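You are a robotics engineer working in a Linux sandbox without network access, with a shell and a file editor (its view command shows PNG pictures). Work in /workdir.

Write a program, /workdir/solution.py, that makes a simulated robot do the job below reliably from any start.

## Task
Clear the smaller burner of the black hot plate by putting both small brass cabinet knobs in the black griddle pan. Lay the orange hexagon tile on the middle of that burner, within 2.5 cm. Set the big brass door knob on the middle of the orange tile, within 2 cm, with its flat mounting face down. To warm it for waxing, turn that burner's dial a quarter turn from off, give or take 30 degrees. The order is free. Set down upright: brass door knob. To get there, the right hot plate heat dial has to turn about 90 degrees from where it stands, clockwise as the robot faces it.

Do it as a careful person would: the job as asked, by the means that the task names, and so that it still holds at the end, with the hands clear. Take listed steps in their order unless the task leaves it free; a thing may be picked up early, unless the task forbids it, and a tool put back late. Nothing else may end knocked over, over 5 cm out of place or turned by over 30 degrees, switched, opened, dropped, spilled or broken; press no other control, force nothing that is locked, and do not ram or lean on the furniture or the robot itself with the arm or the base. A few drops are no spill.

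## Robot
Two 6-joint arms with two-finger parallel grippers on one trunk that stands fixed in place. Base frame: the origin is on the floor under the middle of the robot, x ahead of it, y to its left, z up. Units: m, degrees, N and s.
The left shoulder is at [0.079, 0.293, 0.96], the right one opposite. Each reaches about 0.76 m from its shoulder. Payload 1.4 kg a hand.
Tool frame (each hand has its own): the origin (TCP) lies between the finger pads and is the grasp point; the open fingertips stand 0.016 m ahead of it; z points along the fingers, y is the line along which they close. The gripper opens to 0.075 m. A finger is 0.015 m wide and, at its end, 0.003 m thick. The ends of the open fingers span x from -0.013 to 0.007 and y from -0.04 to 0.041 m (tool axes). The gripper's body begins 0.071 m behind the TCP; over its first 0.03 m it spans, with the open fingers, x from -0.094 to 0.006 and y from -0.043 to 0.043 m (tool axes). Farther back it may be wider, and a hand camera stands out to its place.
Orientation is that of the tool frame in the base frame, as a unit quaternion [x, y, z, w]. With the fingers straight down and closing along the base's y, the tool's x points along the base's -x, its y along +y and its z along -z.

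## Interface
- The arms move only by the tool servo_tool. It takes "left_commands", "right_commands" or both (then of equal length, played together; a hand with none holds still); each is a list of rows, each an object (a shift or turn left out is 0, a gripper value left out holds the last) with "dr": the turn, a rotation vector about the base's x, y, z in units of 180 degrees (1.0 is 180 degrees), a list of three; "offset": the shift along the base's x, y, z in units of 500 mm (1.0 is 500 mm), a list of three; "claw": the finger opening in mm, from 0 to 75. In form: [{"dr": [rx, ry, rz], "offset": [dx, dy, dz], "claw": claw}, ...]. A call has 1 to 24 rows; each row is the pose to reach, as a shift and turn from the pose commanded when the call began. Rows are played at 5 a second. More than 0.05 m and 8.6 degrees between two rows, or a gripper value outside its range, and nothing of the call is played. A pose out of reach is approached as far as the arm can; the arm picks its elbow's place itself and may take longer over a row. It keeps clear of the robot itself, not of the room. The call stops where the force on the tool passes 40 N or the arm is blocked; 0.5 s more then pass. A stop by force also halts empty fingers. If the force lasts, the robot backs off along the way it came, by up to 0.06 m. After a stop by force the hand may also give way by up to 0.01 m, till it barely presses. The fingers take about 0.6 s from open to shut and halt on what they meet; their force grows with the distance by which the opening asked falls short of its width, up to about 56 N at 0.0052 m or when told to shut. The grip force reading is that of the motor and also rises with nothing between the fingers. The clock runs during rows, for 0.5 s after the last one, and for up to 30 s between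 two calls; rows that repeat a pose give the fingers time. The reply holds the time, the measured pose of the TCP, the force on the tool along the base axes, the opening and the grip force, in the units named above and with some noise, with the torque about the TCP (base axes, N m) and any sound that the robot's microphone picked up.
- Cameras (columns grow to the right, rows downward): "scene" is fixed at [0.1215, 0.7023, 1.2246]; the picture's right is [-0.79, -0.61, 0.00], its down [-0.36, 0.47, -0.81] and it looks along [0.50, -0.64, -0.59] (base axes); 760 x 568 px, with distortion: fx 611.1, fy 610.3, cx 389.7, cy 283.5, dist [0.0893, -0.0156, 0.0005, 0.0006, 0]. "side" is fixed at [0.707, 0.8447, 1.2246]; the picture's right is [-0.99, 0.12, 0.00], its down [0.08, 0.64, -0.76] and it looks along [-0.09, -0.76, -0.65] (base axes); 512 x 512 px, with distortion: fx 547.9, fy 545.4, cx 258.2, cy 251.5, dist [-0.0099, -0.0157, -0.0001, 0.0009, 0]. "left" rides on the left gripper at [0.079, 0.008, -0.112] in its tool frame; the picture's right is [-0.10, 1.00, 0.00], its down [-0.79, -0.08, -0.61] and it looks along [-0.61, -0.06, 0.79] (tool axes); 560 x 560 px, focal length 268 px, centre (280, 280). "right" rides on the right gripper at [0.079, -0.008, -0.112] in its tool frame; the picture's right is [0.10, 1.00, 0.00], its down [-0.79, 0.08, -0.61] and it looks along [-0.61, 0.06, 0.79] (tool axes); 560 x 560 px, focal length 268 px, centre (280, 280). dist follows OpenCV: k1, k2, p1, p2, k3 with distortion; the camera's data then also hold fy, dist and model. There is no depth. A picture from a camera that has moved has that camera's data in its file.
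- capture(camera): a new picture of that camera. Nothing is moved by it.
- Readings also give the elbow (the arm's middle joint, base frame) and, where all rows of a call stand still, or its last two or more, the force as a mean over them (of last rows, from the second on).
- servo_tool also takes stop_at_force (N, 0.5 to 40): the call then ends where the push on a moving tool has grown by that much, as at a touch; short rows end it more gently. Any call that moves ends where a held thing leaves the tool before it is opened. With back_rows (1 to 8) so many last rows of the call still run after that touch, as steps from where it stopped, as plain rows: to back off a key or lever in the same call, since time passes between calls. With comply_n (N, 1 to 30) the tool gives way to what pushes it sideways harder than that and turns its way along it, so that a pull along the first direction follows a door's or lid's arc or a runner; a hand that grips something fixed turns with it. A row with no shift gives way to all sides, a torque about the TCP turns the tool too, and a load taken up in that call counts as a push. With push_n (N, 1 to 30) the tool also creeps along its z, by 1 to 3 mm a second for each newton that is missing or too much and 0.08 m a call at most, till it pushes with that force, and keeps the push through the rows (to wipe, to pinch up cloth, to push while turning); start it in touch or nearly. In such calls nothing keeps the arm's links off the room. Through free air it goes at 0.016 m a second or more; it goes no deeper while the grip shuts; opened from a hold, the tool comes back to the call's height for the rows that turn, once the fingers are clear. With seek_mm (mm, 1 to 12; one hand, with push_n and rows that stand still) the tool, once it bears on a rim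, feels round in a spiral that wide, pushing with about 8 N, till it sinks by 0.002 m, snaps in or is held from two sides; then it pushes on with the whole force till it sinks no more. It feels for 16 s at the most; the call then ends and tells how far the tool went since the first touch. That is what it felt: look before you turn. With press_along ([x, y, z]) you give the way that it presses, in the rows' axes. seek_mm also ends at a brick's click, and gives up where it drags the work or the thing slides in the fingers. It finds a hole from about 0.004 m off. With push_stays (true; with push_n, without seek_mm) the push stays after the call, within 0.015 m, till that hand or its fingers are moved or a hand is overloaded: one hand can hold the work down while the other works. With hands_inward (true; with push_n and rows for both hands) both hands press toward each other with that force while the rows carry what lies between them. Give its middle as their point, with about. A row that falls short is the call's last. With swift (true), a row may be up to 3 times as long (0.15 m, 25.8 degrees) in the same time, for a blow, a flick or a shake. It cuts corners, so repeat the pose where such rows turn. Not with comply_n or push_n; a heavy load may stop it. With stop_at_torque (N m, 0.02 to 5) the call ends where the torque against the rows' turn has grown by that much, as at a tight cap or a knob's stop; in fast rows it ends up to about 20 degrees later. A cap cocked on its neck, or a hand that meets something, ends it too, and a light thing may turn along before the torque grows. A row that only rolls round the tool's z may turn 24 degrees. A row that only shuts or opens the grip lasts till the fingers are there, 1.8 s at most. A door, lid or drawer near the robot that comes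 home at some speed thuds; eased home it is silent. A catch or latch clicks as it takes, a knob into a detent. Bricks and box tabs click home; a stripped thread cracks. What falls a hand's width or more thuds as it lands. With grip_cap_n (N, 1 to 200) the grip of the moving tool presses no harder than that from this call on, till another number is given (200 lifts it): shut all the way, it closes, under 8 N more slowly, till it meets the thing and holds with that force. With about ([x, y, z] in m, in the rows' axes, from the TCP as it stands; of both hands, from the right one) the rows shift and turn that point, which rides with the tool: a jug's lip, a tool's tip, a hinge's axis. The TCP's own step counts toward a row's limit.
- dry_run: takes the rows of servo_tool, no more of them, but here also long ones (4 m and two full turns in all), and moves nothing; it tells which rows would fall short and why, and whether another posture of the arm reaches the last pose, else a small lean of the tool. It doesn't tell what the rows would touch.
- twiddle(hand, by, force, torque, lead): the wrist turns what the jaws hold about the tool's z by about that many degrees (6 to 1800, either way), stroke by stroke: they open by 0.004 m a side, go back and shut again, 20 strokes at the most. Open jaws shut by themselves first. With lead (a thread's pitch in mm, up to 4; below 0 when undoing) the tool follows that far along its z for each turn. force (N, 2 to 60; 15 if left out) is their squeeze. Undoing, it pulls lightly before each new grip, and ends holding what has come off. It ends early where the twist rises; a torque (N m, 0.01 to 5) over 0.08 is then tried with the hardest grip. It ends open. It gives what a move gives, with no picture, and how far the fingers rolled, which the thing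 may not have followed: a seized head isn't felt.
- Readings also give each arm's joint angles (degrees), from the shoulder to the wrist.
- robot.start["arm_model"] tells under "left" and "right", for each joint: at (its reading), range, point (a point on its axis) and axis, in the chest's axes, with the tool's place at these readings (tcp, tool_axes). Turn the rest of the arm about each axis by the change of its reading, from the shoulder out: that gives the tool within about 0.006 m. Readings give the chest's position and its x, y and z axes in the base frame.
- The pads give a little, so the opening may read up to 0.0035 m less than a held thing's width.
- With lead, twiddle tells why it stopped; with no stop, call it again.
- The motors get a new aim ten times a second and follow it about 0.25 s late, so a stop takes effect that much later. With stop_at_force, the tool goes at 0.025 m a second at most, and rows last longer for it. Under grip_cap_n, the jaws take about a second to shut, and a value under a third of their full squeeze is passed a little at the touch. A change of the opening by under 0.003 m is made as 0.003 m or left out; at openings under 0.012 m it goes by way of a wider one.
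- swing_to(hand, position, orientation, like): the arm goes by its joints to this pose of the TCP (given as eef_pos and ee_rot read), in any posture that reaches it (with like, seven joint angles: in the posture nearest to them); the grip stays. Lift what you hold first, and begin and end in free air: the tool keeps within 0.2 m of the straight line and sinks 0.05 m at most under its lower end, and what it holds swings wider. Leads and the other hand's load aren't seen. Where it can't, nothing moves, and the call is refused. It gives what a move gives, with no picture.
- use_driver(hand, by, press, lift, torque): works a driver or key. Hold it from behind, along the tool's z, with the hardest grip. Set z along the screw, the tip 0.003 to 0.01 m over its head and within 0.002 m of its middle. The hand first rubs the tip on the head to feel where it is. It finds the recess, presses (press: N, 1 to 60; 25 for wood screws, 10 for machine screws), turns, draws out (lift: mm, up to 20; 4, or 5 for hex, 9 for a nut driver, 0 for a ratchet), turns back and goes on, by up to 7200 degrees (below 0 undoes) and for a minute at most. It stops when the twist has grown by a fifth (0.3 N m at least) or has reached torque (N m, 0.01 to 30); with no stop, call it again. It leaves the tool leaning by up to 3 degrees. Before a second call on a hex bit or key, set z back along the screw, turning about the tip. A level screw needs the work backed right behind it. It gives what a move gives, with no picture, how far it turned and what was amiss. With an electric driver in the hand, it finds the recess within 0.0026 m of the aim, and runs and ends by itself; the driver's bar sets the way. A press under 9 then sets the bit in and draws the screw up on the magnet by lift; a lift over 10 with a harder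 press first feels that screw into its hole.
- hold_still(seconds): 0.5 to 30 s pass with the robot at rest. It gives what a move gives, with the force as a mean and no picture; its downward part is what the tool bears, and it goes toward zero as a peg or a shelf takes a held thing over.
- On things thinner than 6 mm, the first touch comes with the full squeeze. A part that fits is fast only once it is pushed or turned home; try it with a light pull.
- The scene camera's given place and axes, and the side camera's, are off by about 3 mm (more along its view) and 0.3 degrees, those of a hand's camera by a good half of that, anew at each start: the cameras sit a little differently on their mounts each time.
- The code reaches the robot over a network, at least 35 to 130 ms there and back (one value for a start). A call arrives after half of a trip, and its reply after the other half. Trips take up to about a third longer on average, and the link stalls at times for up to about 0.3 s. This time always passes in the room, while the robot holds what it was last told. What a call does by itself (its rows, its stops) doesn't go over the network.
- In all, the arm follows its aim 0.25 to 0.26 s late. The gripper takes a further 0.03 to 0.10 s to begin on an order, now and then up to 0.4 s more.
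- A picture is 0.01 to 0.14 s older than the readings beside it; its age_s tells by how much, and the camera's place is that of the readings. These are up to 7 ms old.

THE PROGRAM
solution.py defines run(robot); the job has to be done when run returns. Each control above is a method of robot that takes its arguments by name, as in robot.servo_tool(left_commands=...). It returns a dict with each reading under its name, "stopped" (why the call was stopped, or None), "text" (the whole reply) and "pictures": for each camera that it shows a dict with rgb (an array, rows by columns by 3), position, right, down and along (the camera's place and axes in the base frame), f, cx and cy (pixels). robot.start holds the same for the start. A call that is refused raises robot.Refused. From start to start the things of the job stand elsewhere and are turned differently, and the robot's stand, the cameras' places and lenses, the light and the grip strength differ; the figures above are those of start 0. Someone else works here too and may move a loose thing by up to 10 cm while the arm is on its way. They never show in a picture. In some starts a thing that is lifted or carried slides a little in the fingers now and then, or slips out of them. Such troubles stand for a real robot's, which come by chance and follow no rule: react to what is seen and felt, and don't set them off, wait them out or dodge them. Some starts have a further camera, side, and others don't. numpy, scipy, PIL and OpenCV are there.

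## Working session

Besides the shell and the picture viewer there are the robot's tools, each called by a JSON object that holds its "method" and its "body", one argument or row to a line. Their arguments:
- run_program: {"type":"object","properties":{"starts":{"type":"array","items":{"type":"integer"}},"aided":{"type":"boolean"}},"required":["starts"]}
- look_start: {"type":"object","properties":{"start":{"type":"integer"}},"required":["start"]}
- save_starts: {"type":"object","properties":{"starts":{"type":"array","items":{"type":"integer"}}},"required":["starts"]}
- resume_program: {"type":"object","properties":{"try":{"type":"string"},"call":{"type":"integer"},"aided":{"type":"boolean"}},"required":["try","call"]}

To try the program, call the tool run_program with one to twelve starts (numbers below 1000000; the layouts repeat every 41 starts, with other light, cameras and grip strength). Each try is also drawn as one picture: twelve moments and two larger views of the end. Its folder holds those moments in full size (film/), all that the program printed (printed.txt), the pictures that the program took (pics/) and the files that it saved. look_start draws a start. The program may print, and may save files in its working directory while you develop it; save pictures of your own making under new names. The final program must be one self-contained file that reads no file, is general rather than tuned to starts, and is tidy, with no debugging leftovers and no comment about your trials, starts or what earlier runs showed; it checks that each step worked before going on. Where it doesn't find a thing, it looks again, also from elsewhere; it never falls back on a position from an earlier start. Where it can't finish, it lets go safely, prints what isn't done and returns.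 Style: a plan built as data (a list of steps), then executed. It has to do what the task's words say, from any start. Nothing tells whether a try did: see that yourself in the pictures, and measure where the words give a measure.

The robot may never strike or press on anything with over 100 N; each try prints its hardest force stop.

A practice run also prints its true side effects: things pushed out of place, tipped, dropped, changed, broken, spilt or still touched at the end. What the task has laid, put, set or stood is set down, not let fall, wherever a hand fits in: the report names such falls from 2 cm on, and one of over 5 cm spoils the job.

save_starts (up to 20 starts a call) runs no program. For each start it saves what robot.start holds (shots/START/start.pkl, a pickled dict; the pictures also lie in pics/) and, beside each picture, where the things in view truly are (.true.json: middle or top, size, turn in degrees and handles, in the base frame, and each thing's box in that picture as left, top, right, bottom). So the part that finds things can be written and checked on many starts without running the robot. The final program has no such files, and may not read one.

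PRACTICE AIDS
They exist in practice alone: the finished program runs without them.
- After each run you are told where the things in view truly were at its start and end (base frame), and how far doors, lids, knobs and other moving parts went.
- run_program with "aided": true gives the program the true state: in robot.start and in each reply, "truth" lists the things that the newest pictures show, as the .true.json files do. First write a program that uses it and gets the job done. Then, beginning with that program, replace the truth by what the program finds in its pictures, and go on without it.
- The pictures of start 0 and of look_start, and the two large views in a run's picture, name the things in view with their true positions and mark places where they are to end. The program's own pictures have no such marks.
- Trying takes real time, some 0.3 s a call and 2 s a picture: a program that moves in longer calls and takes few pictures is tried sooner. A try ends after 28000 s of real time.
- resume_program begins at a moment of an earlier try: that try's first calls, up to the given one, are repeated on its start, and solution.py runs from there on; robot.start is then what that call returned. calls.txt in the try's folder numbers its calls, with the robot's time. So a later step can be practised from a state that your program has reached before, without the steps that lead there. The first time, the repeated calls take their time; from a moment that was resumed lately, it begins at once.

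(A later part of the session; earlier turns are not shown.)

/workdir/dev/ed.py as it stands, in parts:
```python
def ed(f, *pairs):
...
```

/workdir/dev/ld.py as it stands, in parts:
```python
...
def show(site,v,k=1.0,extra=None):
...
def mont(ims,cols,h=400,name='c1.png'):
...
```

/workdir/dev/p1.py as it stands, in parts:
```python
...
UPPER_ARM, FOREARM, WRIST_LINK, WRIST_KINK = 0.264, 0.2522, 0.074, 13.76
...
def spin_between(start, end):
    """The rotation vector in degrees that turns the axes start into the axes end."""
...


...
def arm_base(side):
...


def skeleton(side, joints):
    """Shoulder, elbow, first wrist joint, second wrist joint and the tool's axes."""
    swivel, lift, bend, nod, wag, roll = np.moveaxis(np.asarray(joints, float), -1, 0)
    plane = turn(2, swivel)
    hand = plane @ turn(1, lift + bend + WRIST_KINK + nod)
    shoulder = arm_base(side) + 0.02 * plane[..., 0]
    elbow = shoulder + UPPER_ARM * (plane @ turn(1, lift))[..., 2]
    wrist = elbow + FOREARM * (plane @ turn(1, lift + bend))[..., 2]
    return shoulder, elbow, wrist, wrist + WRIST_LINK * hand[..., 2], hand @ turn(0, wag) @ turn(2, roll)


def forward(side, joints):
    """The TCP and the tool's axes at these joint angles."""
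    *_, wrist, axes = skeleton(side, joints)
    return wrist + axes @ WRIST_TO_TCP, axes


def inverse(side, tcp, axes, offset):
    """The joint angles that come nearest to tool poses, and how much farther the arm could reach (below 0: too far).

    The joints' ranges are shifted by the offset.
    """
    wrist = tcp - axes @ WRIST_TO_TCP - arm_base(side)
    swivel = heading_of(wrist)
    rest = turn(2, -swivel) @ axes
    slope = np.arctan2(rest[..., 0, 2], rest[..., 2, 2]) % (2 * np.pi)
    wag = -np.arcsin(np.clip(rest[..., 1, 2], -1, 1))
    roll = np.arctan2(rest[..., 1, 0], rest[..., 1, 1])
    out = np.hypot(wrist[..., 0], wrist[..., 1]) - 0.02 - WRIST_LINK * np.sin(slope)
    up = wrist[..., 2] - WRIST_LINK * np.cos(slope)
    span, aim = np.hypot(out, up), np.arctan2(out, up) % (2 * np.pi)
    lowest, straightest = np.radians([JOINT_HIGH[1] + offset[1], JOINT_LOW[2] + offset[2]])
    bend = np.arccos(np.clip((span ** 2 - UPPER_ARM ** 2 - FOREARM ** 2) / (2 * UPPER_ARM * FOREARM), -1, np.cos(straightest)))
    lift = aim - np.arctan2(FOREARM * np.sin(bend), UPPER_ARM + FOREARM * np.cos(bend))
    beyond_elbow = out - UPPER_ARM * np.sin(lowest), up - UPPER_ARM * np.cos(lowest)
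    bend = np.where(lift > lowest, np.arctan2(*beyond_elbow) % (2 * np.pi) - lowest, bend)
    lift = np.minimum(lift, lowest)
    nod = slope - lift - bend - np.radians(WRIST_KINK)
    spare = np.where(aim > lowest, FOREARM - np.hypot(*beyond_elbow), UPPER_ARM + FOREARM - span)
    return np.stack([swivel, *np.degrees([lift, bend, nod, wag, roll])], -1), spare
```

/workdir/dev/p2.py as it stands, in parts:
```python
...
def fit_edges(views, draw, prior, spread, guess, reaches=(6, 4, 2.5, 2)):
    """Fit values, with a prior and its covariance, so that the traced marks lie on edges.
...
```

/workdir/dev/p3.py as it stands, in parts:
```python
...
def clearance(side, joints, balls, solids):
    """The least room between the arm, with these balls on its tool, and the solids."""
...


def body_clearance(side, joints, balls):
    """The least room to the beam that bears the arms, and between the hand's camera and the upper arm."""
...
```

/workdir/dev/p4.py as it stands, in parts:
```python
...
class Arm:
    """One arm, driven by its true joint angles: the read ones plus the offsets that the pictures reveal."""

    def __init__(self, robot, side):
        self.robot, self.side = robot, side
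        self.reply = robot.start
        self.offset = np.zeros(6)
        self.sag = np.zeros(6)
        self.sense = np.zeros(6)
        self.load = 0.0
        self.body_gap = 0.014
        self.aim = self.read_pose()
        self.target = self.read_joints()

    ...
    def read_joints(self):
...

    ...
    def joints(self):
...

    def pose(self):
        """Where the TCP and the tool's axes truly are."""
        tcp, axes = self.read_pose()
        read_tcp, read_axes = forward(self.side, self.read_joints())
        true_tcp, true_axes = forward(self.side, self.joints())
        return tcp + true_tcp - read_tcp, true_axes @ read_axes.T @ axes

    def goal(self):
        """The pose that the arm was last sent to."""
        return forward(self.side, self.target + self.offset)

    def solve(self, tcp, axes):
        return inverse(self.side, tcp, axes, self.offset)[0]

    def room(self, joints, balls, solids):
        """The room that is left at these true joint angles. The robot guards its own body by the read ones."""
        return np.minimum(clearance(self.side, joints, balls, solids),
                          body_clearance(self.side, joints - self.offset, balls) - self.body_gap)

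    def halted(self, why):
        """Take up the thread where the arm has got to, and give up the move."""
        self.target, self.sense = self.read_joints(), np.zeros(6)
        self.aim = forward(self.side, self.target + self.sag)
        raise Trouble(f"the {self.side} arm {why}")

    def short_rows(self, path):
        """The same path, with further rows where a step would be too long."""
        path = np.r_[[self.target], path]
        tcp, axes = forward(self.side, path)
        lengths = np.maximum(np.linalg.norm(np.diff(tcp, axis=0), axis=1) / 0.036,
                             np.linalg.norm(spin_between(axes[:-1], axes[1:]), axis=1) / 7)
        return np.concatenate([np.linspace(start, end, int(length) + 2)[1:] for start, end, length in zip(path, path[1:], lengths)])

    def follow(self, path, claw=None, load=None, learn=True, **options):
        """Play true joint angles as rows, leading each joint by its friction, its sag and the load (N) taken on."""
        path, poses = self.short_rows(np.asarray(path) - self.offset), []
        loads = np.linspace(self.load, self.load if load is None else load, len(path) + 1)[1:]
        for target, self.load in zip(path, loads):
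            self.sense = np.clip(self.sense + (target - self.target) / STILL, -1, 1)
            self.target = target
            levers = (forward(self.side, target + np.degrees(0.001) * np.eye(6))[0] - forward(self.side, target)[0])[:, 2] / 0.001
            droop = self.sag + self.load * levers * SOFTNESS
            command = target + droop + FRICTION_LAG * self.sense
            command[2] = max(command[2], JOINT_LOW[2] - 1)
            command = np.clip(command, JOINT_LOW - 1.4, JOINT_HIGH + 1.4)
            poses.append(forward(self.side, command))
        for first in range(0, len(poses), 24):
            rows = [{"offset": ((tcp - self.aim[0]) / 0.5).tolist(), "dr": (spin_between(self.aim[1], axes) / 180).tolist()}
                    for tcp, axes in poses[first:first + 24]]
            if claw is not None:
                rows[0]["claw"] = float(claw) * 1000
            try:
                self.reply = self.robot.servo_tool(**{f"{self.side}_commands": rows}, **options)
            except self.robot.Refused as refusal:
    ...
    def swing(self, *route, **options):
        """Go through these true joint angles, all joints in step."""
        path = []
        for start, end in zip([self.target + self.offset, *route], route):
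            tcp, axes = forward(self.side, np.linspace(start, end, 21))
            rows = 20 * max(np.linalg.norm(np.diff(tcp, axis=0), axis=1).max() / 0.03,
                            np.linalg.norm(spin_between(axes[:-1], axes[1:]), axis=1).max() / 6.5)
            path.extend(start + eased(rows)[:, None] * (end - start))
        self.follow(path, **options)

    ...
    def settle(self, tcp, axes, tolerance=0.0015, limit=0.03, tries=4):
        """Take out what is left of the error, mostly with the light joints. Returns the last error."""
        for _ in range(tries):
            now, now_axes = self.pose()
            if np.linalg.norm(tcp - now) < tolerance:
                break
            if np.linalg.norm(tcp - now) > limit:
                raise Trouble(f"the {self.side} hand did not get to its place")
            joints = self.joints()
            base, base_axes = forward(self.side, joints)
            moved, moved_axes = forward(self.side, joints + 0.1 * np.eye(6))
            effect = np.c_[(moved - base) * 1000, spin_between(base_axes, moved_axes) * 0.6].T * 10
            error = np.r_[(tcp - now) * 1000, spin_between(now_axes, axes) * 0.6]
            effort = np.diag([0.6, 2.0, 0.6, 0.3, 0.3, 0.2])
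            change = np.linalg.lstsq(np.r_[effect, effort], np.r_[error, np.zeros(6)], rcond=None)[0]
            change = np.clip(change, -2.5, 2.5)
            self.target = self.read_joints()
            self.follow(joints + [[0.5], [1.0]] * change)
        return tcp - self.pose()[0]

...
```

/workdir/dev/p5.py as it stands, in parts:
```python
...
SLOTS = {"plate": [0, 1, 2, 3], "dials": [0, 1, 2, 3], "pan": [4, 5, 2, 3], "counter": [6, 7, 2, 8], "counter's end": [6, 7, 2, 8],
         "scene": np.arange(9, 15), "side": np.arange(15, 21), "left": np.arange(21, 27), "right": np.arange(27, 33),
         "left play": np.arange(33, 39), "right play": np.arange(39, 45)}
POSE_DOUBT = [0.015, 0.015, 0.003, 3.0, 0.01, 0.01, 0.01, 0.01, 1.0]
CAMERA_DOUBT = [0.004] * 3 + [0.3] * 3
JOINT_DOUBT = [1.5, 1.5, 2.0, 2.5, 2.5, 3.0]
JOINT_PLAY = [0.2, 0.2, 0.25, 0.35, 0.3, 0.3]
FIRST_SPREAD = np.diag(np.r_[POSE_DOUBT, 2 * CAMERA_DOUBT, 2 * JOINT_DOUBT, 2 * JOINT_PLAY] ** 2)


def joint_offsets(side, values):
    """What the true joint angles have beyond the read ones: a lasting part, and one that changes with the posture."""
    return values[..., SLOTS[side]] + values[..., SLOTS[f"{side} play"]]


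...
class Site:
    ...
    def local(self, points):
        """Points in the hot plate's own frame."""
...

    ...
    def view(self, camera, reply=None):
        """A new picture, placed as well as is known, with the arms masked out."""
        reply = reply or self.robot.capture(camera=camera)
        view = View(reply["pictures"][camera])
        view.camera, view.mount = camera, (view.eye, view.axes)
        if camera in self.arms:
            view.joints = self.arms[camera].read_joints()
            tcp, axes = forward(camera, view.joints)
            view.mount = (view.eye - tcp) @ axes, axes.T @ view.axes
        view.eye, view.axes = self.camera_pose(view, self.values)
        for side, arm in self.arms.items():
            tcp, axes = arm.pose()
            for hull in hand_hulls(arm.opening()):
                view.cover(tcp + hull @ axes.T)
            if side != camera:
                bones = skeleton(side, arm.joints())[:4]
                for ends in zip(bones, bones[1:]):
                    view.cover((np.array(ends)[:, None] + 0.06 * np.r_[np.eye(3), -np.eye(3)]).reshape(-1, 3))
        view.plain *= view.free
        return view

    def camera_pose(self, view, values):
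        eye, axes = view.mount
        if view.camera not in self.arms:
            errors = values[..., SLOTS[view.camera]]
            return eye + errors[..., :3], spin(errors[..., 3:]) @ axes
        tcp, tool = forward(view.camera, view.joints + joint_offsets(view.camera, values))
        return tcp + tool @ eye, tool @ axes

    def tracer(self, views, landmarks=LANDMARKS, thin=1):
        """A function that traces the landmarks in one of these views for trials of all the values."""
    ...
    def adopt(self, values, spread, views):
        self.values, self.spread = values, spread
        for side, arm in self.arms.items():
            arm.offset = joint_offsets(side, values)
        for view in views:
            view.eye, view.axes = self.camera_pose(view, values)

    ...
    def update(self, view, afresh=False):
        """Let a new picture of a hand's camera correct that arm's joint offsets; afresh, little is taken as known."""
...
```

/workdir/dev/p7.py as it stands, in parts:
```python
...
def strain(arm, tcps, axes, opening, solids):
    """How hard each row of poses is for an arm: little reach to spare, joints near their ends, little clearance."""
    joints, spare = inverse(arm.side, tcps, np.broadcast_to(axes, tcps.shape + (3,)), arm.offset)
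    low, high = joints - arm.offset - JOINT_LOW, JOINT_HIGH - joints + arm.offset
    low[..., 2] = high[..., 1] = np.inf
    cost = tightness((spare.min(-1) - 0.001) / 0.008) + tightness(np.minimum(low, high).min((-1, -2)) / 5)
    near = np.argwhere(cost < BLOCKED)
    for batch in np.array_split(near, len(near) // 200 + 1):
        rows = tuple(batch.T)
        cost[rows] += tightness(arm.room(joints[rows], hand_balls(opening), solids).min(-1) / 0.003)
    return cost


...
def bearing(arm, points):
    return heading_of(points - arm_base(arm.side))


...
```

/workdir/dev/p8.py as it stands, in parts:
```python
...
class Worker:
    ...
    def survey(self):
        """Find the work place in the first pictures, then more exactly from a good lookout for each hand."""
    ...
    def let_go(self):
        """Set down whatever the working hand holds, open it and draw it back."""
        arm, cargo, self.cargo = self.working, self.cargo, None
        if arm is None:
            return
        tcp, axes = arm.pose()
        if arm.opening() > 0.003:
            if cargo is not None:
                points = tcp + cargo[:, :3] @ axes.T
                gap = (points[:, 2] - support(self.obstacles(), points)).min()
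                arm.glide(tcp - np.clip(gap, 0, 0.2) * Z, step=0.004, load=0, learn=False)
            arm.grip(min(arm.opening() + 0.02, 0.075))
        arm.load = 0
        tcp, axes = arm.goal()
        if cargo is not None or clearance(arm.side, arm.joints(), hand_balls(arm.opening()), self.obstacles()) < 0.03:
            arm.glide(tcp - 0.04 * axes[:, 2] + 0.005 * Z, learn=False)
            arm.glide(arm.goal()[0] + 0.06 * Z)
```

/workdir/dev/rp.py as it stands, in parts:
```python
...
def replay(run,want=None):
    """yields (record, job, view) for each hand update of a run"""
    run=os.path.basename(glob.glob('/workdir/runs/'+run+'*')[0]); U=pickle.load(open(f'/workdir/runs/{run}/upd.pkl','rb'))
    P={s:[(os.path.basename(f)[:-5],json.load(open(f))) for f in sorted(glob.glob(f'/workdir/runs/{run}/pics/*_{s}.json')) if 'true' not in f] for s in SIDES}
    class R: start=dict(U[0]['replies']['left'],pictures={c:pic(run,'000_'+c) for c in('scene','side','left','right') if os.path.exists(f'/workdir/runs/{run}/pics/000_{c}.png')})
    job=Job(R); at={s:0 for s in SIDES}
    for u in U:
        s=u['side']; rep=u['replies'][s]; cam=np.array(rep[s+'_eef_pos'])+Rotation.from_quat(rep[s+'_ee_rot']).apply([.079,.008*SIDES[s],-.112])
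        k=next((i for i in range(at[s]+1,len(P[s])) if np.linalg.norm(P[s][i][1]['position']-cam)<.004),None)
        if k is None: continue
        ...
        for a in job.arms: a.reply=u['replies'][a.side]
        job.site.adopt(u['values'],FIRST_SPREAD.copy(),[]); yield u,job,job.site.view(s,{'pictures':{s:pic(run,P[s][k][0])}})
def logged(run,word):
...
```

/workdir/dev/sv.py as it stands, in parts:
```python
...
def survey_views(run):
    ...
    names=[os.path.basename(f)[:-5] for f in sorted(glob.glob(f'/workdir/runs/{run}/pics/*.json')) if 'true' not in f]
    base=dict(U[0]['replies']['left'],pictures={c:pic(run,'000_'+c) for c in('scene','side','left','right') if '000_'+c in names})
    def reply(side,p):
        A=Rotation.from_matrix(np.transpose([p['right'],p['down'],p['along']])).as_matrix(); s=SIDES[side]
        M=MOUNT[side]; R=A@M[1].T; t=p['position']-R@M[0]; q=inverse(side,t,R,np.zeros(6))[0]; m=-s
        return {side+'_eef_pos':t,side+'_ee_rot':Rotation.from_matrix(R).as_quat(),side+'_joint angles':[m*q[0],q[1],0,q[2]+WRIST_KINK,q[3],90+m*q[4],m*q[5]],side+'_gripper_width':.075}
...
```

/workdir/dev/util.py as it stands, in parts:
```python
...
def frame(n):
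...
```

```bash
cd /workdir/dev; export OMP_NUM_THREADS=1; mkdir -p bak1; cp p?.py wrap.py bak1/; cat > e.py <<'E'
from ed import ed
ed('p1.py','def skeleton(side, joints):','def skeleton(base, joints):',
'shoulder = arm_base(side) + 0.02','shoulder = base + 0.02',
'def forward(side, joints):','def forward(base, joints):','= skeleton(side, joints)','= skeleton(base, joints)',
'def inverse(side, tcp, axes, offset):','def inverse(base, tcp, axes, offset):','WRIST_TO_TCP - arm_base(side)','WRIST_TO_TCP - base')
s=open('p3.py').read().replace('(side, joints','(base, joints'); open('p3.py','w').write(s)
ed('p4.py','''"""One arm, driven by its true joint angles: the read ones plus the offsets that the pictures reveal."""''',
'''"""One arm, driven by its true joint angles and base: the read ones plus the errors that the pictures reveal."""''',
'''        self.offset = np.zeros(6)
''','''        self.base = self.read_base = arm_base(side)
        self.offset = np.zeros(6)
''',
'forward(self.side, self.read_joints())','forward(self.read_base, self.read_joints())',
'forward(self.side, self.joints())','forward(self.base, self.joints())',
'forward(self.side, self.target + self.offset)','forward(self.base, self.target + self.offset)',
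'inverse(self.side, tcp','inverse(self.base, tcp',
'np.minimum(clearance(self.side, joints','np.minimum(clearance(self.base, joints',
'body_clearance(self.side, joints','body_clearance(self.read_base, joints',
'forward(self.side, self.target + self.sag)','forward(self.read_base, self.target + self.sag)',
'forward(self.side, path)','forward(self.read_base, path)',
'(forward(self.side, target + np.degrees(0.001) * np.eye(6))[0] - forward(self.side, target)[0])','(forward(self.base, target + np.degrees(0.001) * np.eye(6))[0] - forward(self.base, target)[0])',
'forward(self.side, command)','forward(self.read_base, command)',
'forward(self.side, np.linspace','forward(self.base, np.linspace',
'''            base, base_axes = forward(self.side, joints)
            moved, moved_axes = forward(self.side, joints + 0.1 * np.eye(6))
            effect = np.c_[(moved - base) * 1000, spin_between(base_axes, moved_axes) * 0.6].T * 10
''','''            still, still_axes = forward(self.base, joints)
            moved, moved_axes = forward(self.base, joints + 0.1 * np.eye(6))
            effect = np.c_[(moved - still) * 1000, spin_between(still_axes, moved_axes) * 0.6].T * 10
''')
ed('p5.py','''         "left play": np.arange(33, 39), "right play": np.arange(39, 45)}''','''         "left play": np.arange(33, 39), "right play": np.arange(39, 45),
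         "left base": np.arange(45, 48), "right base": np.arange(48, 51)}''',
'JOINT_DOUBT = [1.5, 1.5, 2.0, 2.5, 2.5, 3.0]','JOINT_DOUBT = [0.4, 0.3, 0.3, 2.8, 1.8, 2.8]',
'''FIRST_SPREAD = np.diag(np.r_[POSE_DOUBT, 2 * CAMERA_DOUBT, 2 * JOINT_DOUBT, 2 * JOINT_PLAY] ** 2)


def joint_offsets(side, values):
    """What the true joint angles have beyond the read ones: a lasting part, and one that changes with the posture."""
    return values[..., SLOTS[side]] + values[..., SLOTS[f"{side} play"]]
''','''BASE_DOUBT = [0.003] * 3
FIRST_SPREAD = np.diag(np.r_[POSE_DOUBT, 2 * CAMERA_DOUBT, 2 * JOINT_DOUBT, 2 * JOINT_PLAY, 2 * BASE_DOUBT] ** 2)
HOME, HOME_ERROR = np.array([0.0, 33.0, 80.0, 53.0, 0.0, 0.0]), np.array([0.0055, 0.0, 0.002])
FLEX = np.array([0.0, 0.0, 0.5, 0.8, 0.0, 0.0])


def arm_errors(side, values, joints):
    """Where an arm's base truly is, and what its true joint angles have beyond these read ones.

    Each joint has a lasting offset, some play, and flexes under the weight of the next link.
    The base is shifted so that the lasting offsets leave the TCP nearly in its place in the home posture.
    """
    lasting, play, shift = (values[..., SLOTS[side + part]] for part in ("", " play", " base"))
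    base = arm_base(side) + HOME_ERROR + shift + forward(0, HOME)[0] - forward(0, HOME + lasting)[0]
    slopes = np.cumsum(joints) - joints[0] + WRIST_KINK * (np.arange(6) > 2)
    return base, lasting + play + FLEX * np.sin(np.radians(slopes))
''',
'forward(camera, view.joints)','forward(arm_base(camera), view.joints)',
'skeleton(side, arm.joints())','skeleton(arm.base, arm.joints())',
'''        tcp, tool = forward(view.camera, view.joints + joint_offsets(view.camera, values))
''','''        base, offset = arm_errors(view.camera, values, view.joints)
        tcp, tool = forward(base, view.joints + offset)
''',
'arm.offset = joint_offsets(side, values)','arm.base, arm.offset = arm_errors(side, values, arm.read_joints())')
s=open('p7.py').read().replace('arm_base(arm.side)','arm.base').replace('(arm.side, ','(arm.base, '); open('p7.py','w').write(s)
ed('p8.py','clearance(arm.side, ','clearance(arm.base, ')
E
python e.py; grep -n "\.side\b" p[1-9].py | cut -c1-150
sed -i 's/inverse(side,t,R/inverse(arm_base(side),t,R/' sv.py rp.py
sed -i "s/job.site.adopt(u\['values'\],/job.site.adopt(np.r_[u['values'],np.zeros(51)][:51],/" rp.py
cat > bm.py <<'E'
from sv import *
D=[d for f in('ff1.pkl','ff2.pkl') for d in pickle.load(open(f,'rb'))]
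def tcp_of(eye,axes,mount): T=axes@mount[1].T; return eye-T@mount[0]
for run in sys.argv[1:]:
    n=int(run.split('start')[1]); job,fixed,hands=survey_views(run); S=job.site; c,R=frame(n%41); c=c+.44*Z; F=[d for d in D if d['n']==n]
    ok=S.survey(fixed,hands)
    def cmp(v,d): return np.linalg.norm(S.local(tcp_of(v.eye,v.axes,v.mount))-(tcp_of(d['eye'],d['axes'],d['mount'])-c)@R)*1e3
    sh=lambda v:(lambda f:f[2]/(f[3]+10))(fit_edges([v],S.tracer([v]),S.values,FIRST_SPREAD*1e-6,S.values,(2,)))
    print(n,ok,'site err',(S.values[:3]-c)*1e3,S.values[21:33],S.values[45:]*1e3,' '.join('%d'%(100*sh(v)) for v in fixed+hands)); out=[]
    if not F: continue
    for (u,j,v0),d in zip(replay(run),F[4:]):
        for a in job.arms: a.reply=u['replies'][a.side]
        v=S.view(u['side'],{'pictures':{u['side']:v0.picture}}); r=S.update(v)
        out.append('%s%d/%d:%d'%(u['side'][0],100*r,100*d['r'],round(cmp(v,d))))
    print('    ',' '.join(out),'end',(S.values[:3]-c)*1e3,S.values[21:33],S.values[45:]*1e3,flush=True)
E
sed -i "s/yield u,job,job.site.view(s,{'pictures':{s:pic(run,P\[s\]\[k\]\[0\])}})/p=pic(run,P[s][k][0]); v=job.site.view(s,{'pictures':{s:p}}); v.picture=p; yield u,job,v/" rp.py
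(python bm.py 035_start97 035_start83 035_start101 035_start103 035_start105 035_start106 > o1.txt &  python bm.py 035_start107 035_start117 035_start120 035_start122 035_start90 035_start116 > o2.txt; wait) 2>&1 | tail; cat o1.txt o2.txt
```

```text
p4.py:14:        self.robot, self.side = robot, side
p4.py:26:        return self.reply[f"{self.side}_{name}"]
p4.py:32:        angles, mirror = self.reading("joint angles"), -SIDES[self.side]
p4.py:65:        raise Trouble(f"the {self.side} arm {why}")
p4.py:94:                self.reply = self.robot.servo_tool(**{f"{self.side}_commands": rows}, **options)
p4.py:138:                raise Trouble(f"the {self.side} hand did not get to its place")
p7.py:121:        raise Trouble(f"there is no clear way for the {arm.side} arm")
p7.py:137:    joints = PARKED + np.outer(SIDES[arm.side] * outward, np.eye(6)[0]) + np.outer(raised, [0, -1, 0, 1, 0, 0])
p8.py:16:        self.site = Site(robot, {arm.side: arm for arm in self.arms})
p8.py:38:        view = self.site.view(arm.side)
p8.py:57:                self.travel(plan_lookout(arm, site.point(WATCHED[arm.side]), self.obstacles()))
p8.py:60:            hands.insert(0, site.view(arm.side))
p8.py:105:                self.travel(plan_lookout(arm, self.site.point(WATCHED[arm.side]), self.obstacles()))
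97 True site err [ 1.8 -0.1  2.1] [ 0.1 -0.2 -0.2  0.7 -0.3  3.   0.   0.2  0.1  2.8 -0.4 -4. ] [-1.   1.9 -1.1  1.  -4.  -2. ] 72 73 56 39 69 55
     l61/65:1 l63/65:4 l38/42:4 l50/46:11 l63/64:1 l71/76:2 l40/50:2 l38/28:11 l61/62:1 r58/71:3 r52/59:6 r51/76:4 r49/65:4 r52/76:4 r53/69:4 r51/76:3 r47/66:4 r55/67:2 r51/59:5 r61/68:1 r51/59:6 r64/69:1 r55/60:6 r63/68:1 r54/56:3 r50/76:4 r52/67:3 r48/75:5 r51/64:3 end [ 1.8 -0.5  1.4] [ 0.2 -0.2 -0.2  0.7 -0.2  3.  -0.1  0.3  0.4  3.  -0.  -4.4] [-0.8  2.  -1.3  0.8 -4.1 -0.6]
83 True site err [-0.6  0.1  1.3] [ 0.  -0.3 -0.2  0.7  0.3  0.3  0.2  0.2 -0.  -2.7  0.   1.9] [ 1.9  0.6 -2.3 -2.4 -0.9  2.2] 70 72 49 59 65 71
     l54/57:5 l52/68:4 l49/59:4 l38/40:40 l64/66:1 l62/65:1 l50/59:2 l60/61:2 l64/64:2 r70/75:19 r62/63:1 r84/85:14 r62/63:1 r71/78:2 r50/57:23 l49/79:7 l36/64:4 l42/65:4 l78/84:3 l53/62:5 l79/83:2 l79/83:2 l49/48:2 l82/84:1 l82/85:1 l42/47:11 l79/82:1 l82/84:1 l58/66:11 l80/81:0 l70/84:3 l62/68:2 l71/75:2 l83/84:1 l27/38:8 l22/51:10 l27/56:15 l38/54:9 l25/38:10 l21/47:13 l29/58:14 l39/54:8 end [-0.7  0.2  1. ] [-0.1 -0.2 -0.2  0.1  0.   0.3  0.1  0.3 -0.1 -2.5  0.   1.8] [ 1.2  0.6 -2.  -1.5 -1.2  2.3]
101 True site err [ 2.9  1.3 -0.5] [ 0.6  0.2 -0.  -0.7 -0.4  0.9 -0.7  0.3 -0.1 -3.4 -0.6  2. ] [-1.  -0.1 -0.6 -2.1 -1.7  0.9] 68 71 46 61 55 58
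     l50/55:2 l65/67:4 l42/46:4 l20/34:6 l56/56:1 l42/46:6 l22/28:4 l51/56:1 l44/48:6 l21/28:5 l24/35:15 l28/35:3 r61/68:2 r51/64:5 r57/70:2 r52/64:4 r62/66:9 r52/64:5 r44/68:7 r59/65:3 r52/56:4 r21/54:19 r5/52:20 r22/30:17 r53/59:2 l26/40:6 l34/51:5 l32/45:5 l25/38:12 end [ 3.5  0.6 -0.6] [ 0.6  0.3  0.  -0.4 -0.2  0.7 -0.7  0.5 -0.  -3.  -0.8  2.2] [-1.4  0.2 -1.4 -2.4 -1.5  1.3]
103 True site err [ 0.7 -1.7  2.9] [ 0.5  0.1 -0.   2.8 -0.6 -0.2 -0.4  0.2  0.   0.7  0.3 -1.7] [-2.4  0.9 -0.7  0.4 -0.3 -0.6] 68 65 64 57 70 65
     l65/69:1 l64/67:3 l37/46:3 l31/25:21 l61/62:2 l68/65:23 l27/36:19 l67/66:22 l28/36:19 l34/56:24 l36/39:7 r63/73:2 r42/62:4 r56/78:6 r55/63:1 r40/49:18 r46/54:6 r49/63:14 r50/60:4 r56/66:5 r39/49:5 r36/50:6 r38/48:6 r33/44:3 end [ 0.6 -1.5  2.7] [ 0.5  0.2 -0.   2.9 -0.5 -0.2 -0.4  0.2  0.1  1.  -0.1 -1.8] [-2.8  1.2 -1.2  0.9 -1.  -0. ]
105 True site err [0.5 1.6 0.8] [ 0.5 -0.2  0.  -2.4  1.4  0.6 -0.4  0.4  0.  -2.   1.1 -2.2] [-0.5  2.8  0.3  0.2 -1.7 -0.4] 72 79 60 50 70 62
     l65/68:1 r71/74:1 r45/54:3 r50/68:9 r47/59:2 l54/59:13 l59/69:3 l67/69:1 l54/57:5 l58/61:7 l66/70:2 r25/34:13 r31/45:3 r46/68:4 r34/55:10 l54/59:7 l58/65:4 l33/27:13 l61/67:2 r53/60:1 r55/66:6 r30/54:9 r57/57:1 r29/50:8 r64/77:3 r68/77:1 r46/60:7 r50/62:7 r49/60:1 r65/71:2 r43/48:8 r27/58:8 r36/60:14 r37/52:2 end [0.4 0.2 0.5] [ 0.6 -0.3 -0.2 -2.1  1.5  0.8 -0.1  0.6  0.3 -1.8  1.  -1.8] [-0.7  3.5  0.9 -0.2 -1.2 -0.8]
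106 True site err [1.8 0.5 0.2] [ 0.2  0.6  0.1  3.7  0.4 -2.6 -0.1  0.2  0.1  1.   1.7  0. ] [-0.9  1.   0.1  0.2 -2.2 -2.3] 73 74 49 63 61 60
107 True site err [-0.2  1.6  3.3] [ 0.2  0.1 -0.  -1.6 -1.6  0.7 -0.4  0.4  0.   0.5 -0.3  1.3] [-1.2  1.4  0.5  0.3 -0.4 -2.1] 74 68 52 59 59 64
     l55/58:2 l63/69:3 l35/45:3 l55/60:1 l64/69:3 l36/45:3 l32/61:3 l57/60:3 l71/68:20 l48/57:2 l13/42:4 l54/61:1 r56/71:3 r45/66:4 l26/78:4 l62/73:2 l66/76:1 r37/45:11 r35/50:20 r35/45:9 r37/48:14 l46/61:3 l45/65:4 l64/74:2 l71/72:1 l36/48:4 l33/49:4 l25/41:10 l22/48:9 end [-0.6  1.   2.7] [ 0.2  0.2  0.2 -1.6 -1.6  0.8 -0.3  0.5 -0.1  1.  -0.5  1.2] [-1.8  1.8 -0.2  0.8 -0.6 -0.5]
117 True site err [2.1 0.8 2.5] [ 0.2  0.  -0.   0.4 -0.1 -0.  -0.7  0.1  0.  -3.3  0.   3.8] [-1.3  0.9 -0.5 -0.7  0.2  1. ] 68 71 64 56 71 62
     l67/68:1 l70/71:3 l35/40:2 l66/68:1 r32/37:17 r62/62:1 r59/66:1 r44/35:5 r61/64:2 r43/57:12 l54/63:2 l48/66:3 l37/34:10 l63/63:1 l76/78:5 l36/39:7 l52/54:3 l53/46:28 l27/30:15 l54/64:3 l38/37:23 r71/64:7 r55/65:5 r64/65:5 r54/65:5 r58/79:3 r44/67:2 r45/53:3 r52/52:6 r55/59:14 r26/39:10 r57/67:2 r41/52:5 r38/51:5 r42/50:4 r40/39:11 end [2.6 0.5 2.6] [ 0.2  0.1 -0.   0.4 -0.  -0.  -0.5  0.1  0.  -2.9 -0.1  4.2] [-1.2  1.3 -1.1 -1.4 -0.3  1.1]
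120 True site err [-0.3  1.3  2.1] [ 0.6  0.1 -0.   1.9  1.   0.6 -0.2 -0.  -0.2 -3.9 -1.3 -1.7] [ 0.3  3.  -1.5 -1.9 -2.  -0.8] 71 59 59 45 69 60
     l63/64:1 l65/73:2 l49/53:3 l64/65:0 l76/79:2 l68/82:2 l46/45:29 l65/69:1 l74/76:2 l65/81:2 l38/33:13 l61/64:2 r53/58:10 r40/65:4 r56/66:2 r48/64:4 r40/70:6 r54/64:2 r51/58:3 r34/34:16 r29/42:14 r34/40:2 r58/63:1 l37/54:6 l29/45:7 l27/52:10 l34/47:8 l35/50:4 l28/54:6 l59/62:1 l32/47:8 l28/57:11 l26/52:5 l27/37:8 end [-0.5  1.6  1.8] [ 0.8  0.2  0.2  1.8  1.   0.7 -0.7  0.2  0.2 -4.2 -1.2 -2.5] [ 0.7  3.6 -2.5 -2.1 -2.9  0.5]
122 True site err [ 2.  -0.2  2.2] [ 0.2 -0.2  0.  -3.9 -0.8  1.4 -0.2  0.2 -0.2 -3.   1.7 -0.1] [ 0.5  1.2  0.  -2.  -2.3  1.3] 60 79 59 59 65 67
     l62/67:1 l59/61:3 l37/37:4 l53/57:4 l64/67:1 l64/69:2 l39/47:2 l32/32:13 l35/45:3 r60/70:1 r57/64:5 r57/80:5 r59/65:2 r49/57:12 r53/57:4 r53/62:7 r66/70:1 r72/76:1 r43/50:6 r35/50:4 r40/49:1 r38/47:11 end [ 1.4 -1.1  1.6] [ 0.3 -0.3  0.1 -4.1 -0.6  1.5 -0.2  0.4 -0.1 -2.7  1.5  0. ] [ 0.6  1.4  0.2 -1.8 -1.9  1.9]
90 True site err [-0.2 -0.7  0.3] [-0.2  0.1  0.1  0.7 -1.3  0.7 -0.9  0.   0.1  3.7 -2.5  0.2] [-2.3  1.7  0.9  2.1  0.7 -1.6] 76 59 55 47 65 66
     l59/60:2 r72/73:1 r58/54:5 r56/43:32 r65/66:3 r75/81:2 r60/62:15 r50/49:29 r63/66:1 r69/69:0 r45/32:39 r47/60:2 r56/69:15 r57/66:20 r77/80:3 r59/59:18 r66/72:2 r69/76:2 r41/46:8 r35/40:8 r38/45:6 r48/50:2 end [-0.2 -0.9  0.2] [-0.2  0.1  0.1  0.7 -1.3  0.8 -0.7  0.1  0.3  3.8 -2.5  0.7] [-2.6  2.3  0.9  1.9  0.2 -1.8]
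116 True site err [ 0.4 -0.7 -0.7] [-0.3  0.2  0.2  0.1 -3.2  0.6 -0.3  0.1  0.  -2.5  0.9 -4.5] [-1.3  1.3 -0.1  0.8 -1.1 -2.3] 66 72 59 33 64 65
```

```bash
cd /workdir/dev; export OMP_NUM_THREADS=1; cat > sv2.py <<'E'
from sv import *
ims=[]
for run in sys.argv[1:]:
    job,fixed,hands=survey_views(run); S=job.site
    S.survey(fixed,hands); ims+=[show(S,v,1.4) for v in hands[1::2]]
mont(ims,2,780)
E
python sv2.py 035_start97 035_start116
```

```text
(no output)
```

View /workdir/dev/c1.png

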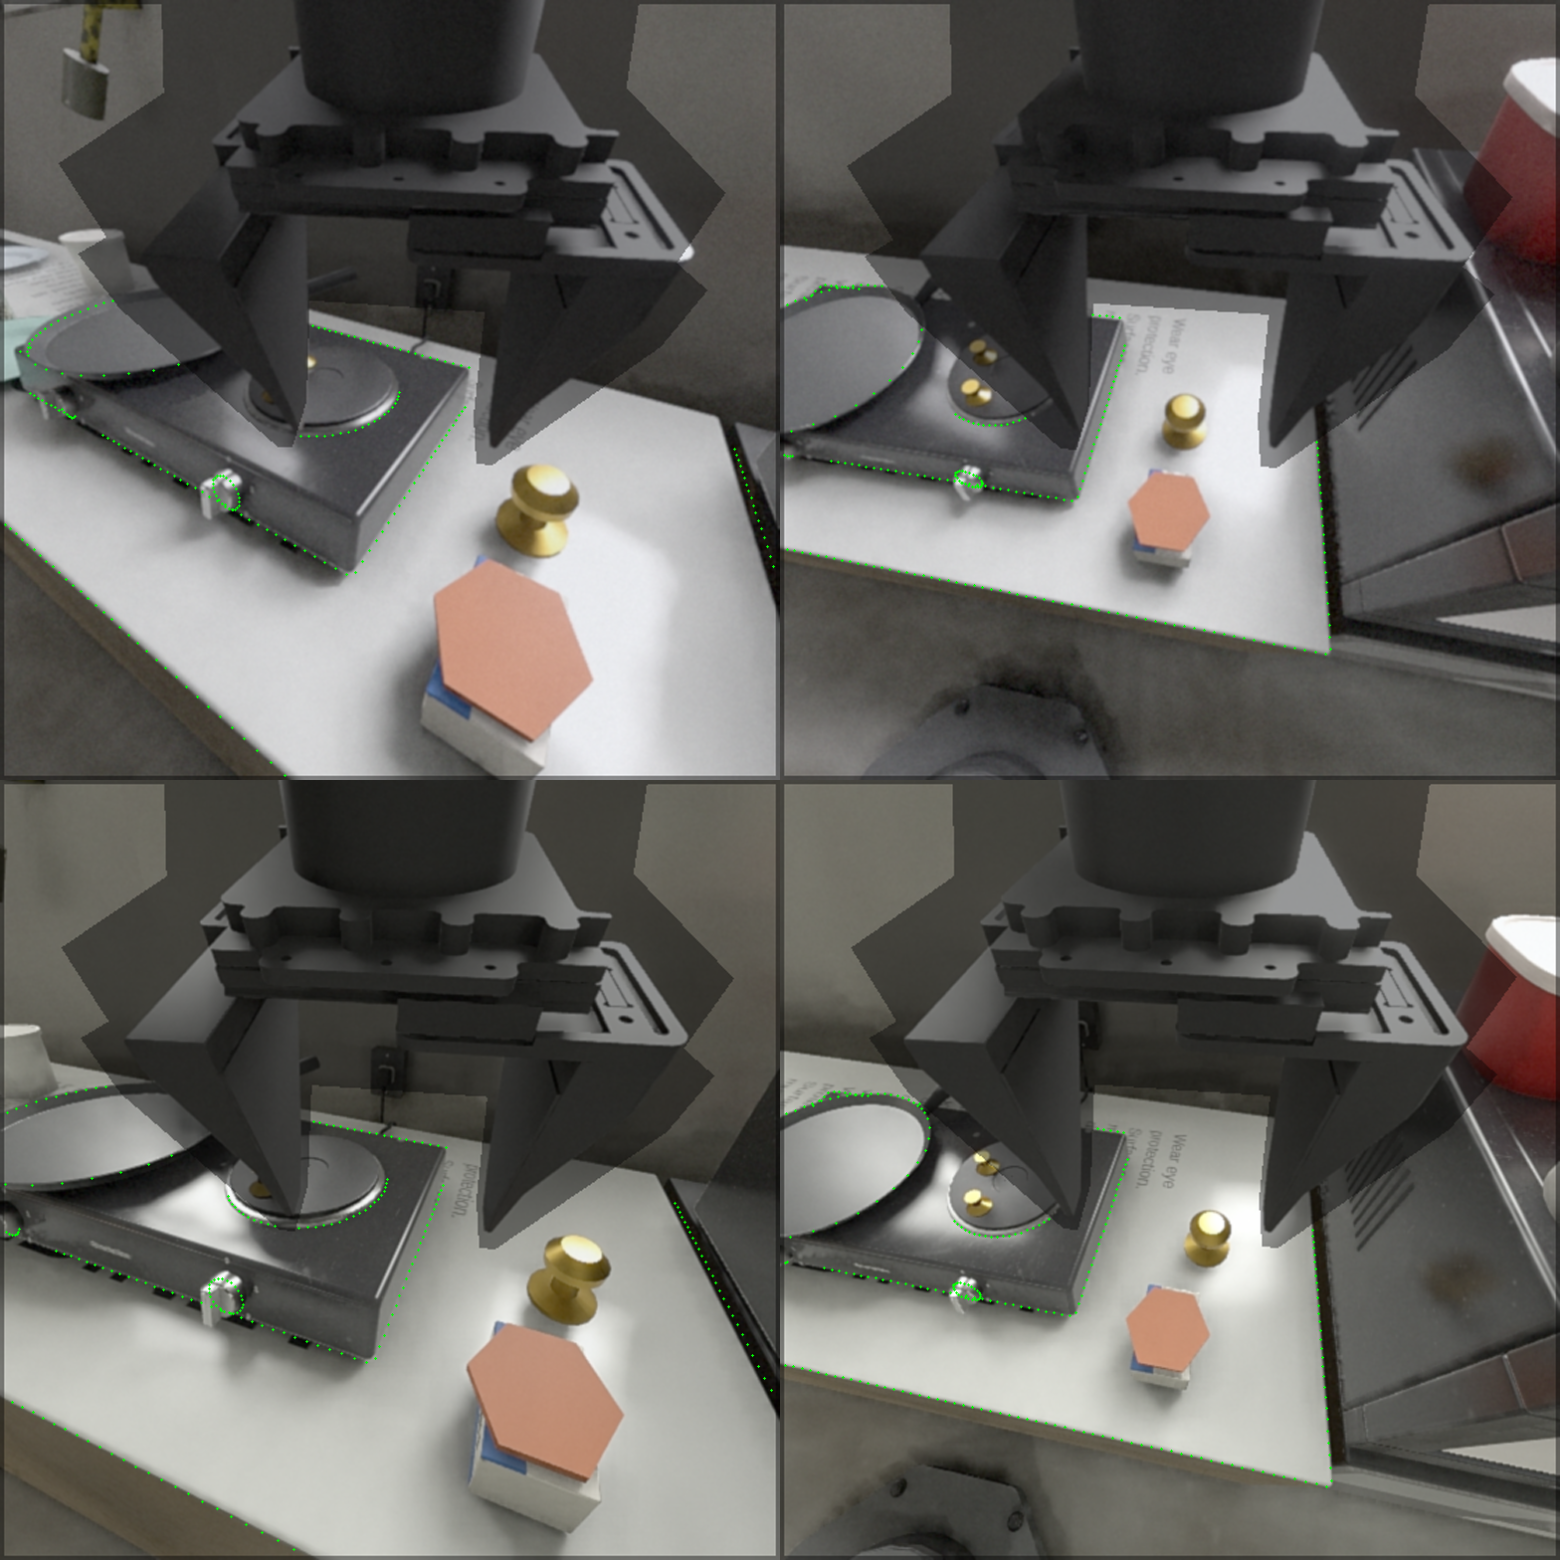

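```bash
cd /workdir/dev; export OMP_NUM_THREADS=1; sed -i 's/ok=S.survey(fixed,hands)/hands=hands[:2]; ok=S.survey(fixed,hands)/' bm.py; (python bm.py 035_start97 035_start83 035_start101 035_start103 035_start105 035_start106 > o1.txt &  python bm.py 035_start107 035_start117 035_start120 035_start122 035_start90 035_start116 > o2.txt; wait) 2>&1 | tail; cat o1.txt o2.txt | sed -E 's/:[0-9]+//g'
```

```text
97 True site err [ 2.  -0.5  0.7] [-0.  -0.  -0.   0.3 -0.4  2.7  0.1  0.1  0.1  3.2  0.4 -4.1] [ 0.5  1.7 -1.4 -0.3 -3.8 -0.2] 73 73 60 67
     l62/65 l62/65 l37/42 l49/46 l62/64 l71/76 l41/50 l36/28 l62/62 r67/71 r56/59 r43/76 r58/65 r46/76 r63/69 r48/76 r59/66 r63/67 r49/59 r64/68 r55/59 r67/69 r55/60 r66/68 r55/56 r46/76 r59/67 r47/75 r58/64 end [ 3.  -1.1  0.8] [ 0.  -0.1 -0.   0.4 -0.3  2.8 -0.6 -0.1  0.5  3.4  0.  -5.1] [ 0.9  1.5 -2.  -0.4 -3.4  0.2]
83 True site err [-0.4  0.1  1.8] [-0.  -0.1 -0.1 -0.5 -0.1  0.2  0.1  0.  -0.  -2.2 -0.1  1.7] [ 0.5  0.7 -2.1 -1.8 -0.5  1.7] 70 72 57 59
     l58/57 l64/68 l56/59 l42/40 l62/66 l60/65 l57/59 l55/61 l62/64 r73/75 r62/63 r84/85 r62/63 r77/78 r59/57 l62/79 l60/64 l62/65 l61/84 l50/62 l79/83 l77/83 l55/48 l79/84 l75/85 l48/47 l71/82 l74/84 l60/66 l74/81 l69/84 l66/68 l74/75 l80/84 l27/38 l20/51 l29/56 l40/54 l27/38 l24/47 l30/58 l40/54 end [-0.3  0.5  1.6] [-0.1 -0.1 -0.  -0.3 -0.1  0.4  0.2 -0.  -0.  -2.1  0.1  1.8] [ 0.7  0.5 -2.1 -1.8 -1.1  2.2]
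101 True site err [ 1.4  0.3 -1.6] [ 0.   0.   0.  -0.2 -0.5  0.2 -0.   0.   0.  -2.9 -0.2  2.9] [-0.6  1.5 -0.5 -1.9 -2.9  1. ] 68 72 50 63
     l52/55 l64/67 l39/46 l21/34 l54/56 l42/46 l27/28 l50/56 l43/48 l26/28 l28/35 l34/35 r61/68 r51/64 r69/70 r53/64 r70/66 r54/64 r51/68 r57/65 r48/56 r21/54 r14/52 r22/30 r50/59 l32/40 l39/51 l34/45 l30/38 end [ 2.7 -0.1 -1.6] [ 0.2  0.1  0.1 -0.1 -0.2  0.4 -0.4  0.1  0.1 -2.4 -0.5  2.5] [-1.1  1.1 -1.5 -3.1 -2.6  1.3]
103 True site err [-0.5 -2.   2.2] [-0.   0.1  0.1  3.1 -0.8 -0.9  0.   0.   0.   1.2  0.5 -1.4] [-1.1  1.4 -0.6 -0.  -0.7  0.1] 68 65 66 60
     l67/69 l65/67 l35/46 l28/25 l60/62 l66/65 l27/36 l69/66 l27/36 l40/56 l36/39 r63/73 r48/62 r70/78 r50/63 r40/49 r47/54 r51/63 r48/60 r56/66 r40/49 r37/50 r40/48 r38/44 end [ 0.1 -1.6  2.2] [ 0.2  0.2  0.1  3.  -0.6 -0.5 -0.1  0.   0.   1.5  0.1 -1.5] [-1.8  1.9 -1.3  0.2 -2.   0.4]
105 True site err [0.6 0.9 0.4] [ 0.1 -0.   0.  -2.5  1.2  0.2  0.   0.   0.  -1.4  1.4 -1.7] [ 0.9  3.6  0.3 -0.8 -1.7 -0.4] 73 79 66 57
     l67/68 r71/74 r52/54 r52/68 r49/59 l56/59 l65/69 l68/69 l58/57 l61/61 l68/70 r33/34 r41/45 r57/68 r45/55 l56/59 l62/65 l34/27 l62/67 r67/60 r55/66 r34/54 r57/57 r34/50 r58/77 r63/77 r47/60 r47/62 r49/60 r64/71 r41/48 r25/58 r45/60 r49/52 end [ 0.5 -0.4 -0.1] [ 0.3 -0.2 -0.  -2.2  1.4  0.3  0.1  0.1  0.4 -1.2  1.2 -1.6] [ 0.8  4.   0.8 -1.1 -1.7 -0.2]
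106 True site err [ 2.5  0.2 -1.3] [ 0.   0.1  0.1  4.8  0.3 -2.9 -0.1  0.   0.   1.7  1.8  0.1] [-1.1  0.9  0.9  0.  -2.1 -1.6] 74 75 60 64
107 True site err [-0.3  1.2  2.7] [ 0.   0.   0.  -1.5 -1.6  0.4 -0.1  0.   0.   1.6 -0.2  1.8] [-1.2  1.5  0.1  0.2 -0.7 -0.9] 74 68 54 70
     l56/58 l62/69 l36/45 l58/60 l65/69 l37/45 l38/61 l58/60 l72/68 l47/57 l14/42 l54/61 r62/71 r55/66 l36/78 l64/73 l68/76 r41/45 r40/50 r44/45 r45/48 l46/61 l45/65 l66/74 l71/72 l38/48 l33/49 l24/41 l22/48 end [-0.1  0.6  2. ] [ 0.3  0.1  0.2 -1.5 -1.4  0.9 -0.2  0.  -0.   1.8 -0.3  1.4] [-1.7  1.7 -0.8 -0.1 -0.9  0.7]
117 True site err [1.4 0.2 1.9] [-0.   0.   0.   0.5 -0.1 -0.3 -0.1  0.   0.  -3.2  0.5  4.6] [-0.7  1.5 -0.  -1.3 -0.7  0.4] 67 72 67 64
     l68/68 l72/71 l35/40 l66/68 r37/37 r63/62 r64/66 r45/35 r61/64 r43/57 l53/63 l51/66 l35/34 l62/63 l76/78 l36/39 l52/54 l52/46 l27/30 l55/64 l39/37 r69/64 r55/65 r67/65 r54/65 r66/79 r52/67 r46/53 r51/52 r55/59 r22/39 r60/67 r46/52 r36/51 r44/50 r40/39 end [2.6 0.4 2.2] [ 0.   0.   0.   0.4 -0.  -0.2 -0.1 -0.1 -0.1 -2.6  0.2  4.5] [-0.8  2.  -1.2 -2.3 -1.5  0.8]
120 True site err [-1.   1.6  1.3] [ 0.   0.   0.   2.   0.7 -0.1  0.1  0.   0.  -3.9 -0.6 -1.5] [ 0.5  3.6 -2.1 -1.5 -2.8  0.8] 70 59 61 60
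     l63/64 l62/73 l49/53 l62/65 l74/79 l67/82 l50/45 l68/69 l72/76 l63/81 l41/33 l63/64 r55/58 r52/65 r59/66 r54/64 r44/70 r50/64 r46/58 r36/34 r30/42 r35/40 r59/63 l35/54 l32/45 l28/52 l35/47 l37/50 l28/54 l58/62 l33/47 l39/57 l27/52 l31/37 end [-0.6  1.8  1.5] [ 0.7 -0.1  0.3  2.   1.   0.6 -0.5  0.3  0.2 -4.3 -1.  -2.3] [ 0.5  4.  -2.4 -2.  -3.3  0.4]
122 True site err [ 0.9 -1.1  1.8] [ 0.  -0.  -0.  -4.2 -0.9  1.2  0.   0.   0.  -2.7  1.9  0.2] [ 0.3  1.8  0.1 -1.2 -1.9  1.2] 61 79 64 66
     l65/67 l59/61 l36/37 l54/57 l67/67 l64/69 l38/47 l38/32 l38/45 r67/70 r57/64 r62/80 r60/65 r50/57 r49/57 r53/62 r66/70 r72/76 r42/50 r37/50 r47/49 r32/47 end [ 0.5 -1.3  1.4] [ 0.2 -0.   0.1 -4.4 -0.7  1.4  0.1  0.1  0.2 -2.5  1.7  0.4] [ 0.8  1.6  0.3 -1.9 -1.9  1.5]
90 True site err [-0.1 -0.7 -0.2] [-0.1  0.1  0.1  0.8 -1.1  1.  -0.  -0.  -0.   3.9 -2.2  1.6] [-1.8  2.6  0.7  0.9 -1.1 -2.1] 75 60 60 55
     l62/60 r69/73 r57/54 r58/43 r65/66 r74/81 r67/62 r51/49 r57/66 r65/69 r49/32 r55/60 r57/69 r58/66 r75/80 r59/59 r69/72 r70/76 r41/46 r28/40 r43/45 r49/50 end [-0.5 -1.1 -0.2] [-0.2  0.1  0.1  0.8 -1.2  0.9 -0.4  0.1  0.3  3.7 -2.2  1. ] [-2.4  2.7  0.8  1.6 -0.7 -2.4]
116 True site err [ 1.9 -1.2 -1. ] [-0.1  0.1  0.1  0.6 -3.   1.   0.1 -0.  -0.1 -2.3  1.4 -3.7] [-1.8  1.9 -0.5 -0.3 -1.6 -1.7] 65 74 60 59
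```

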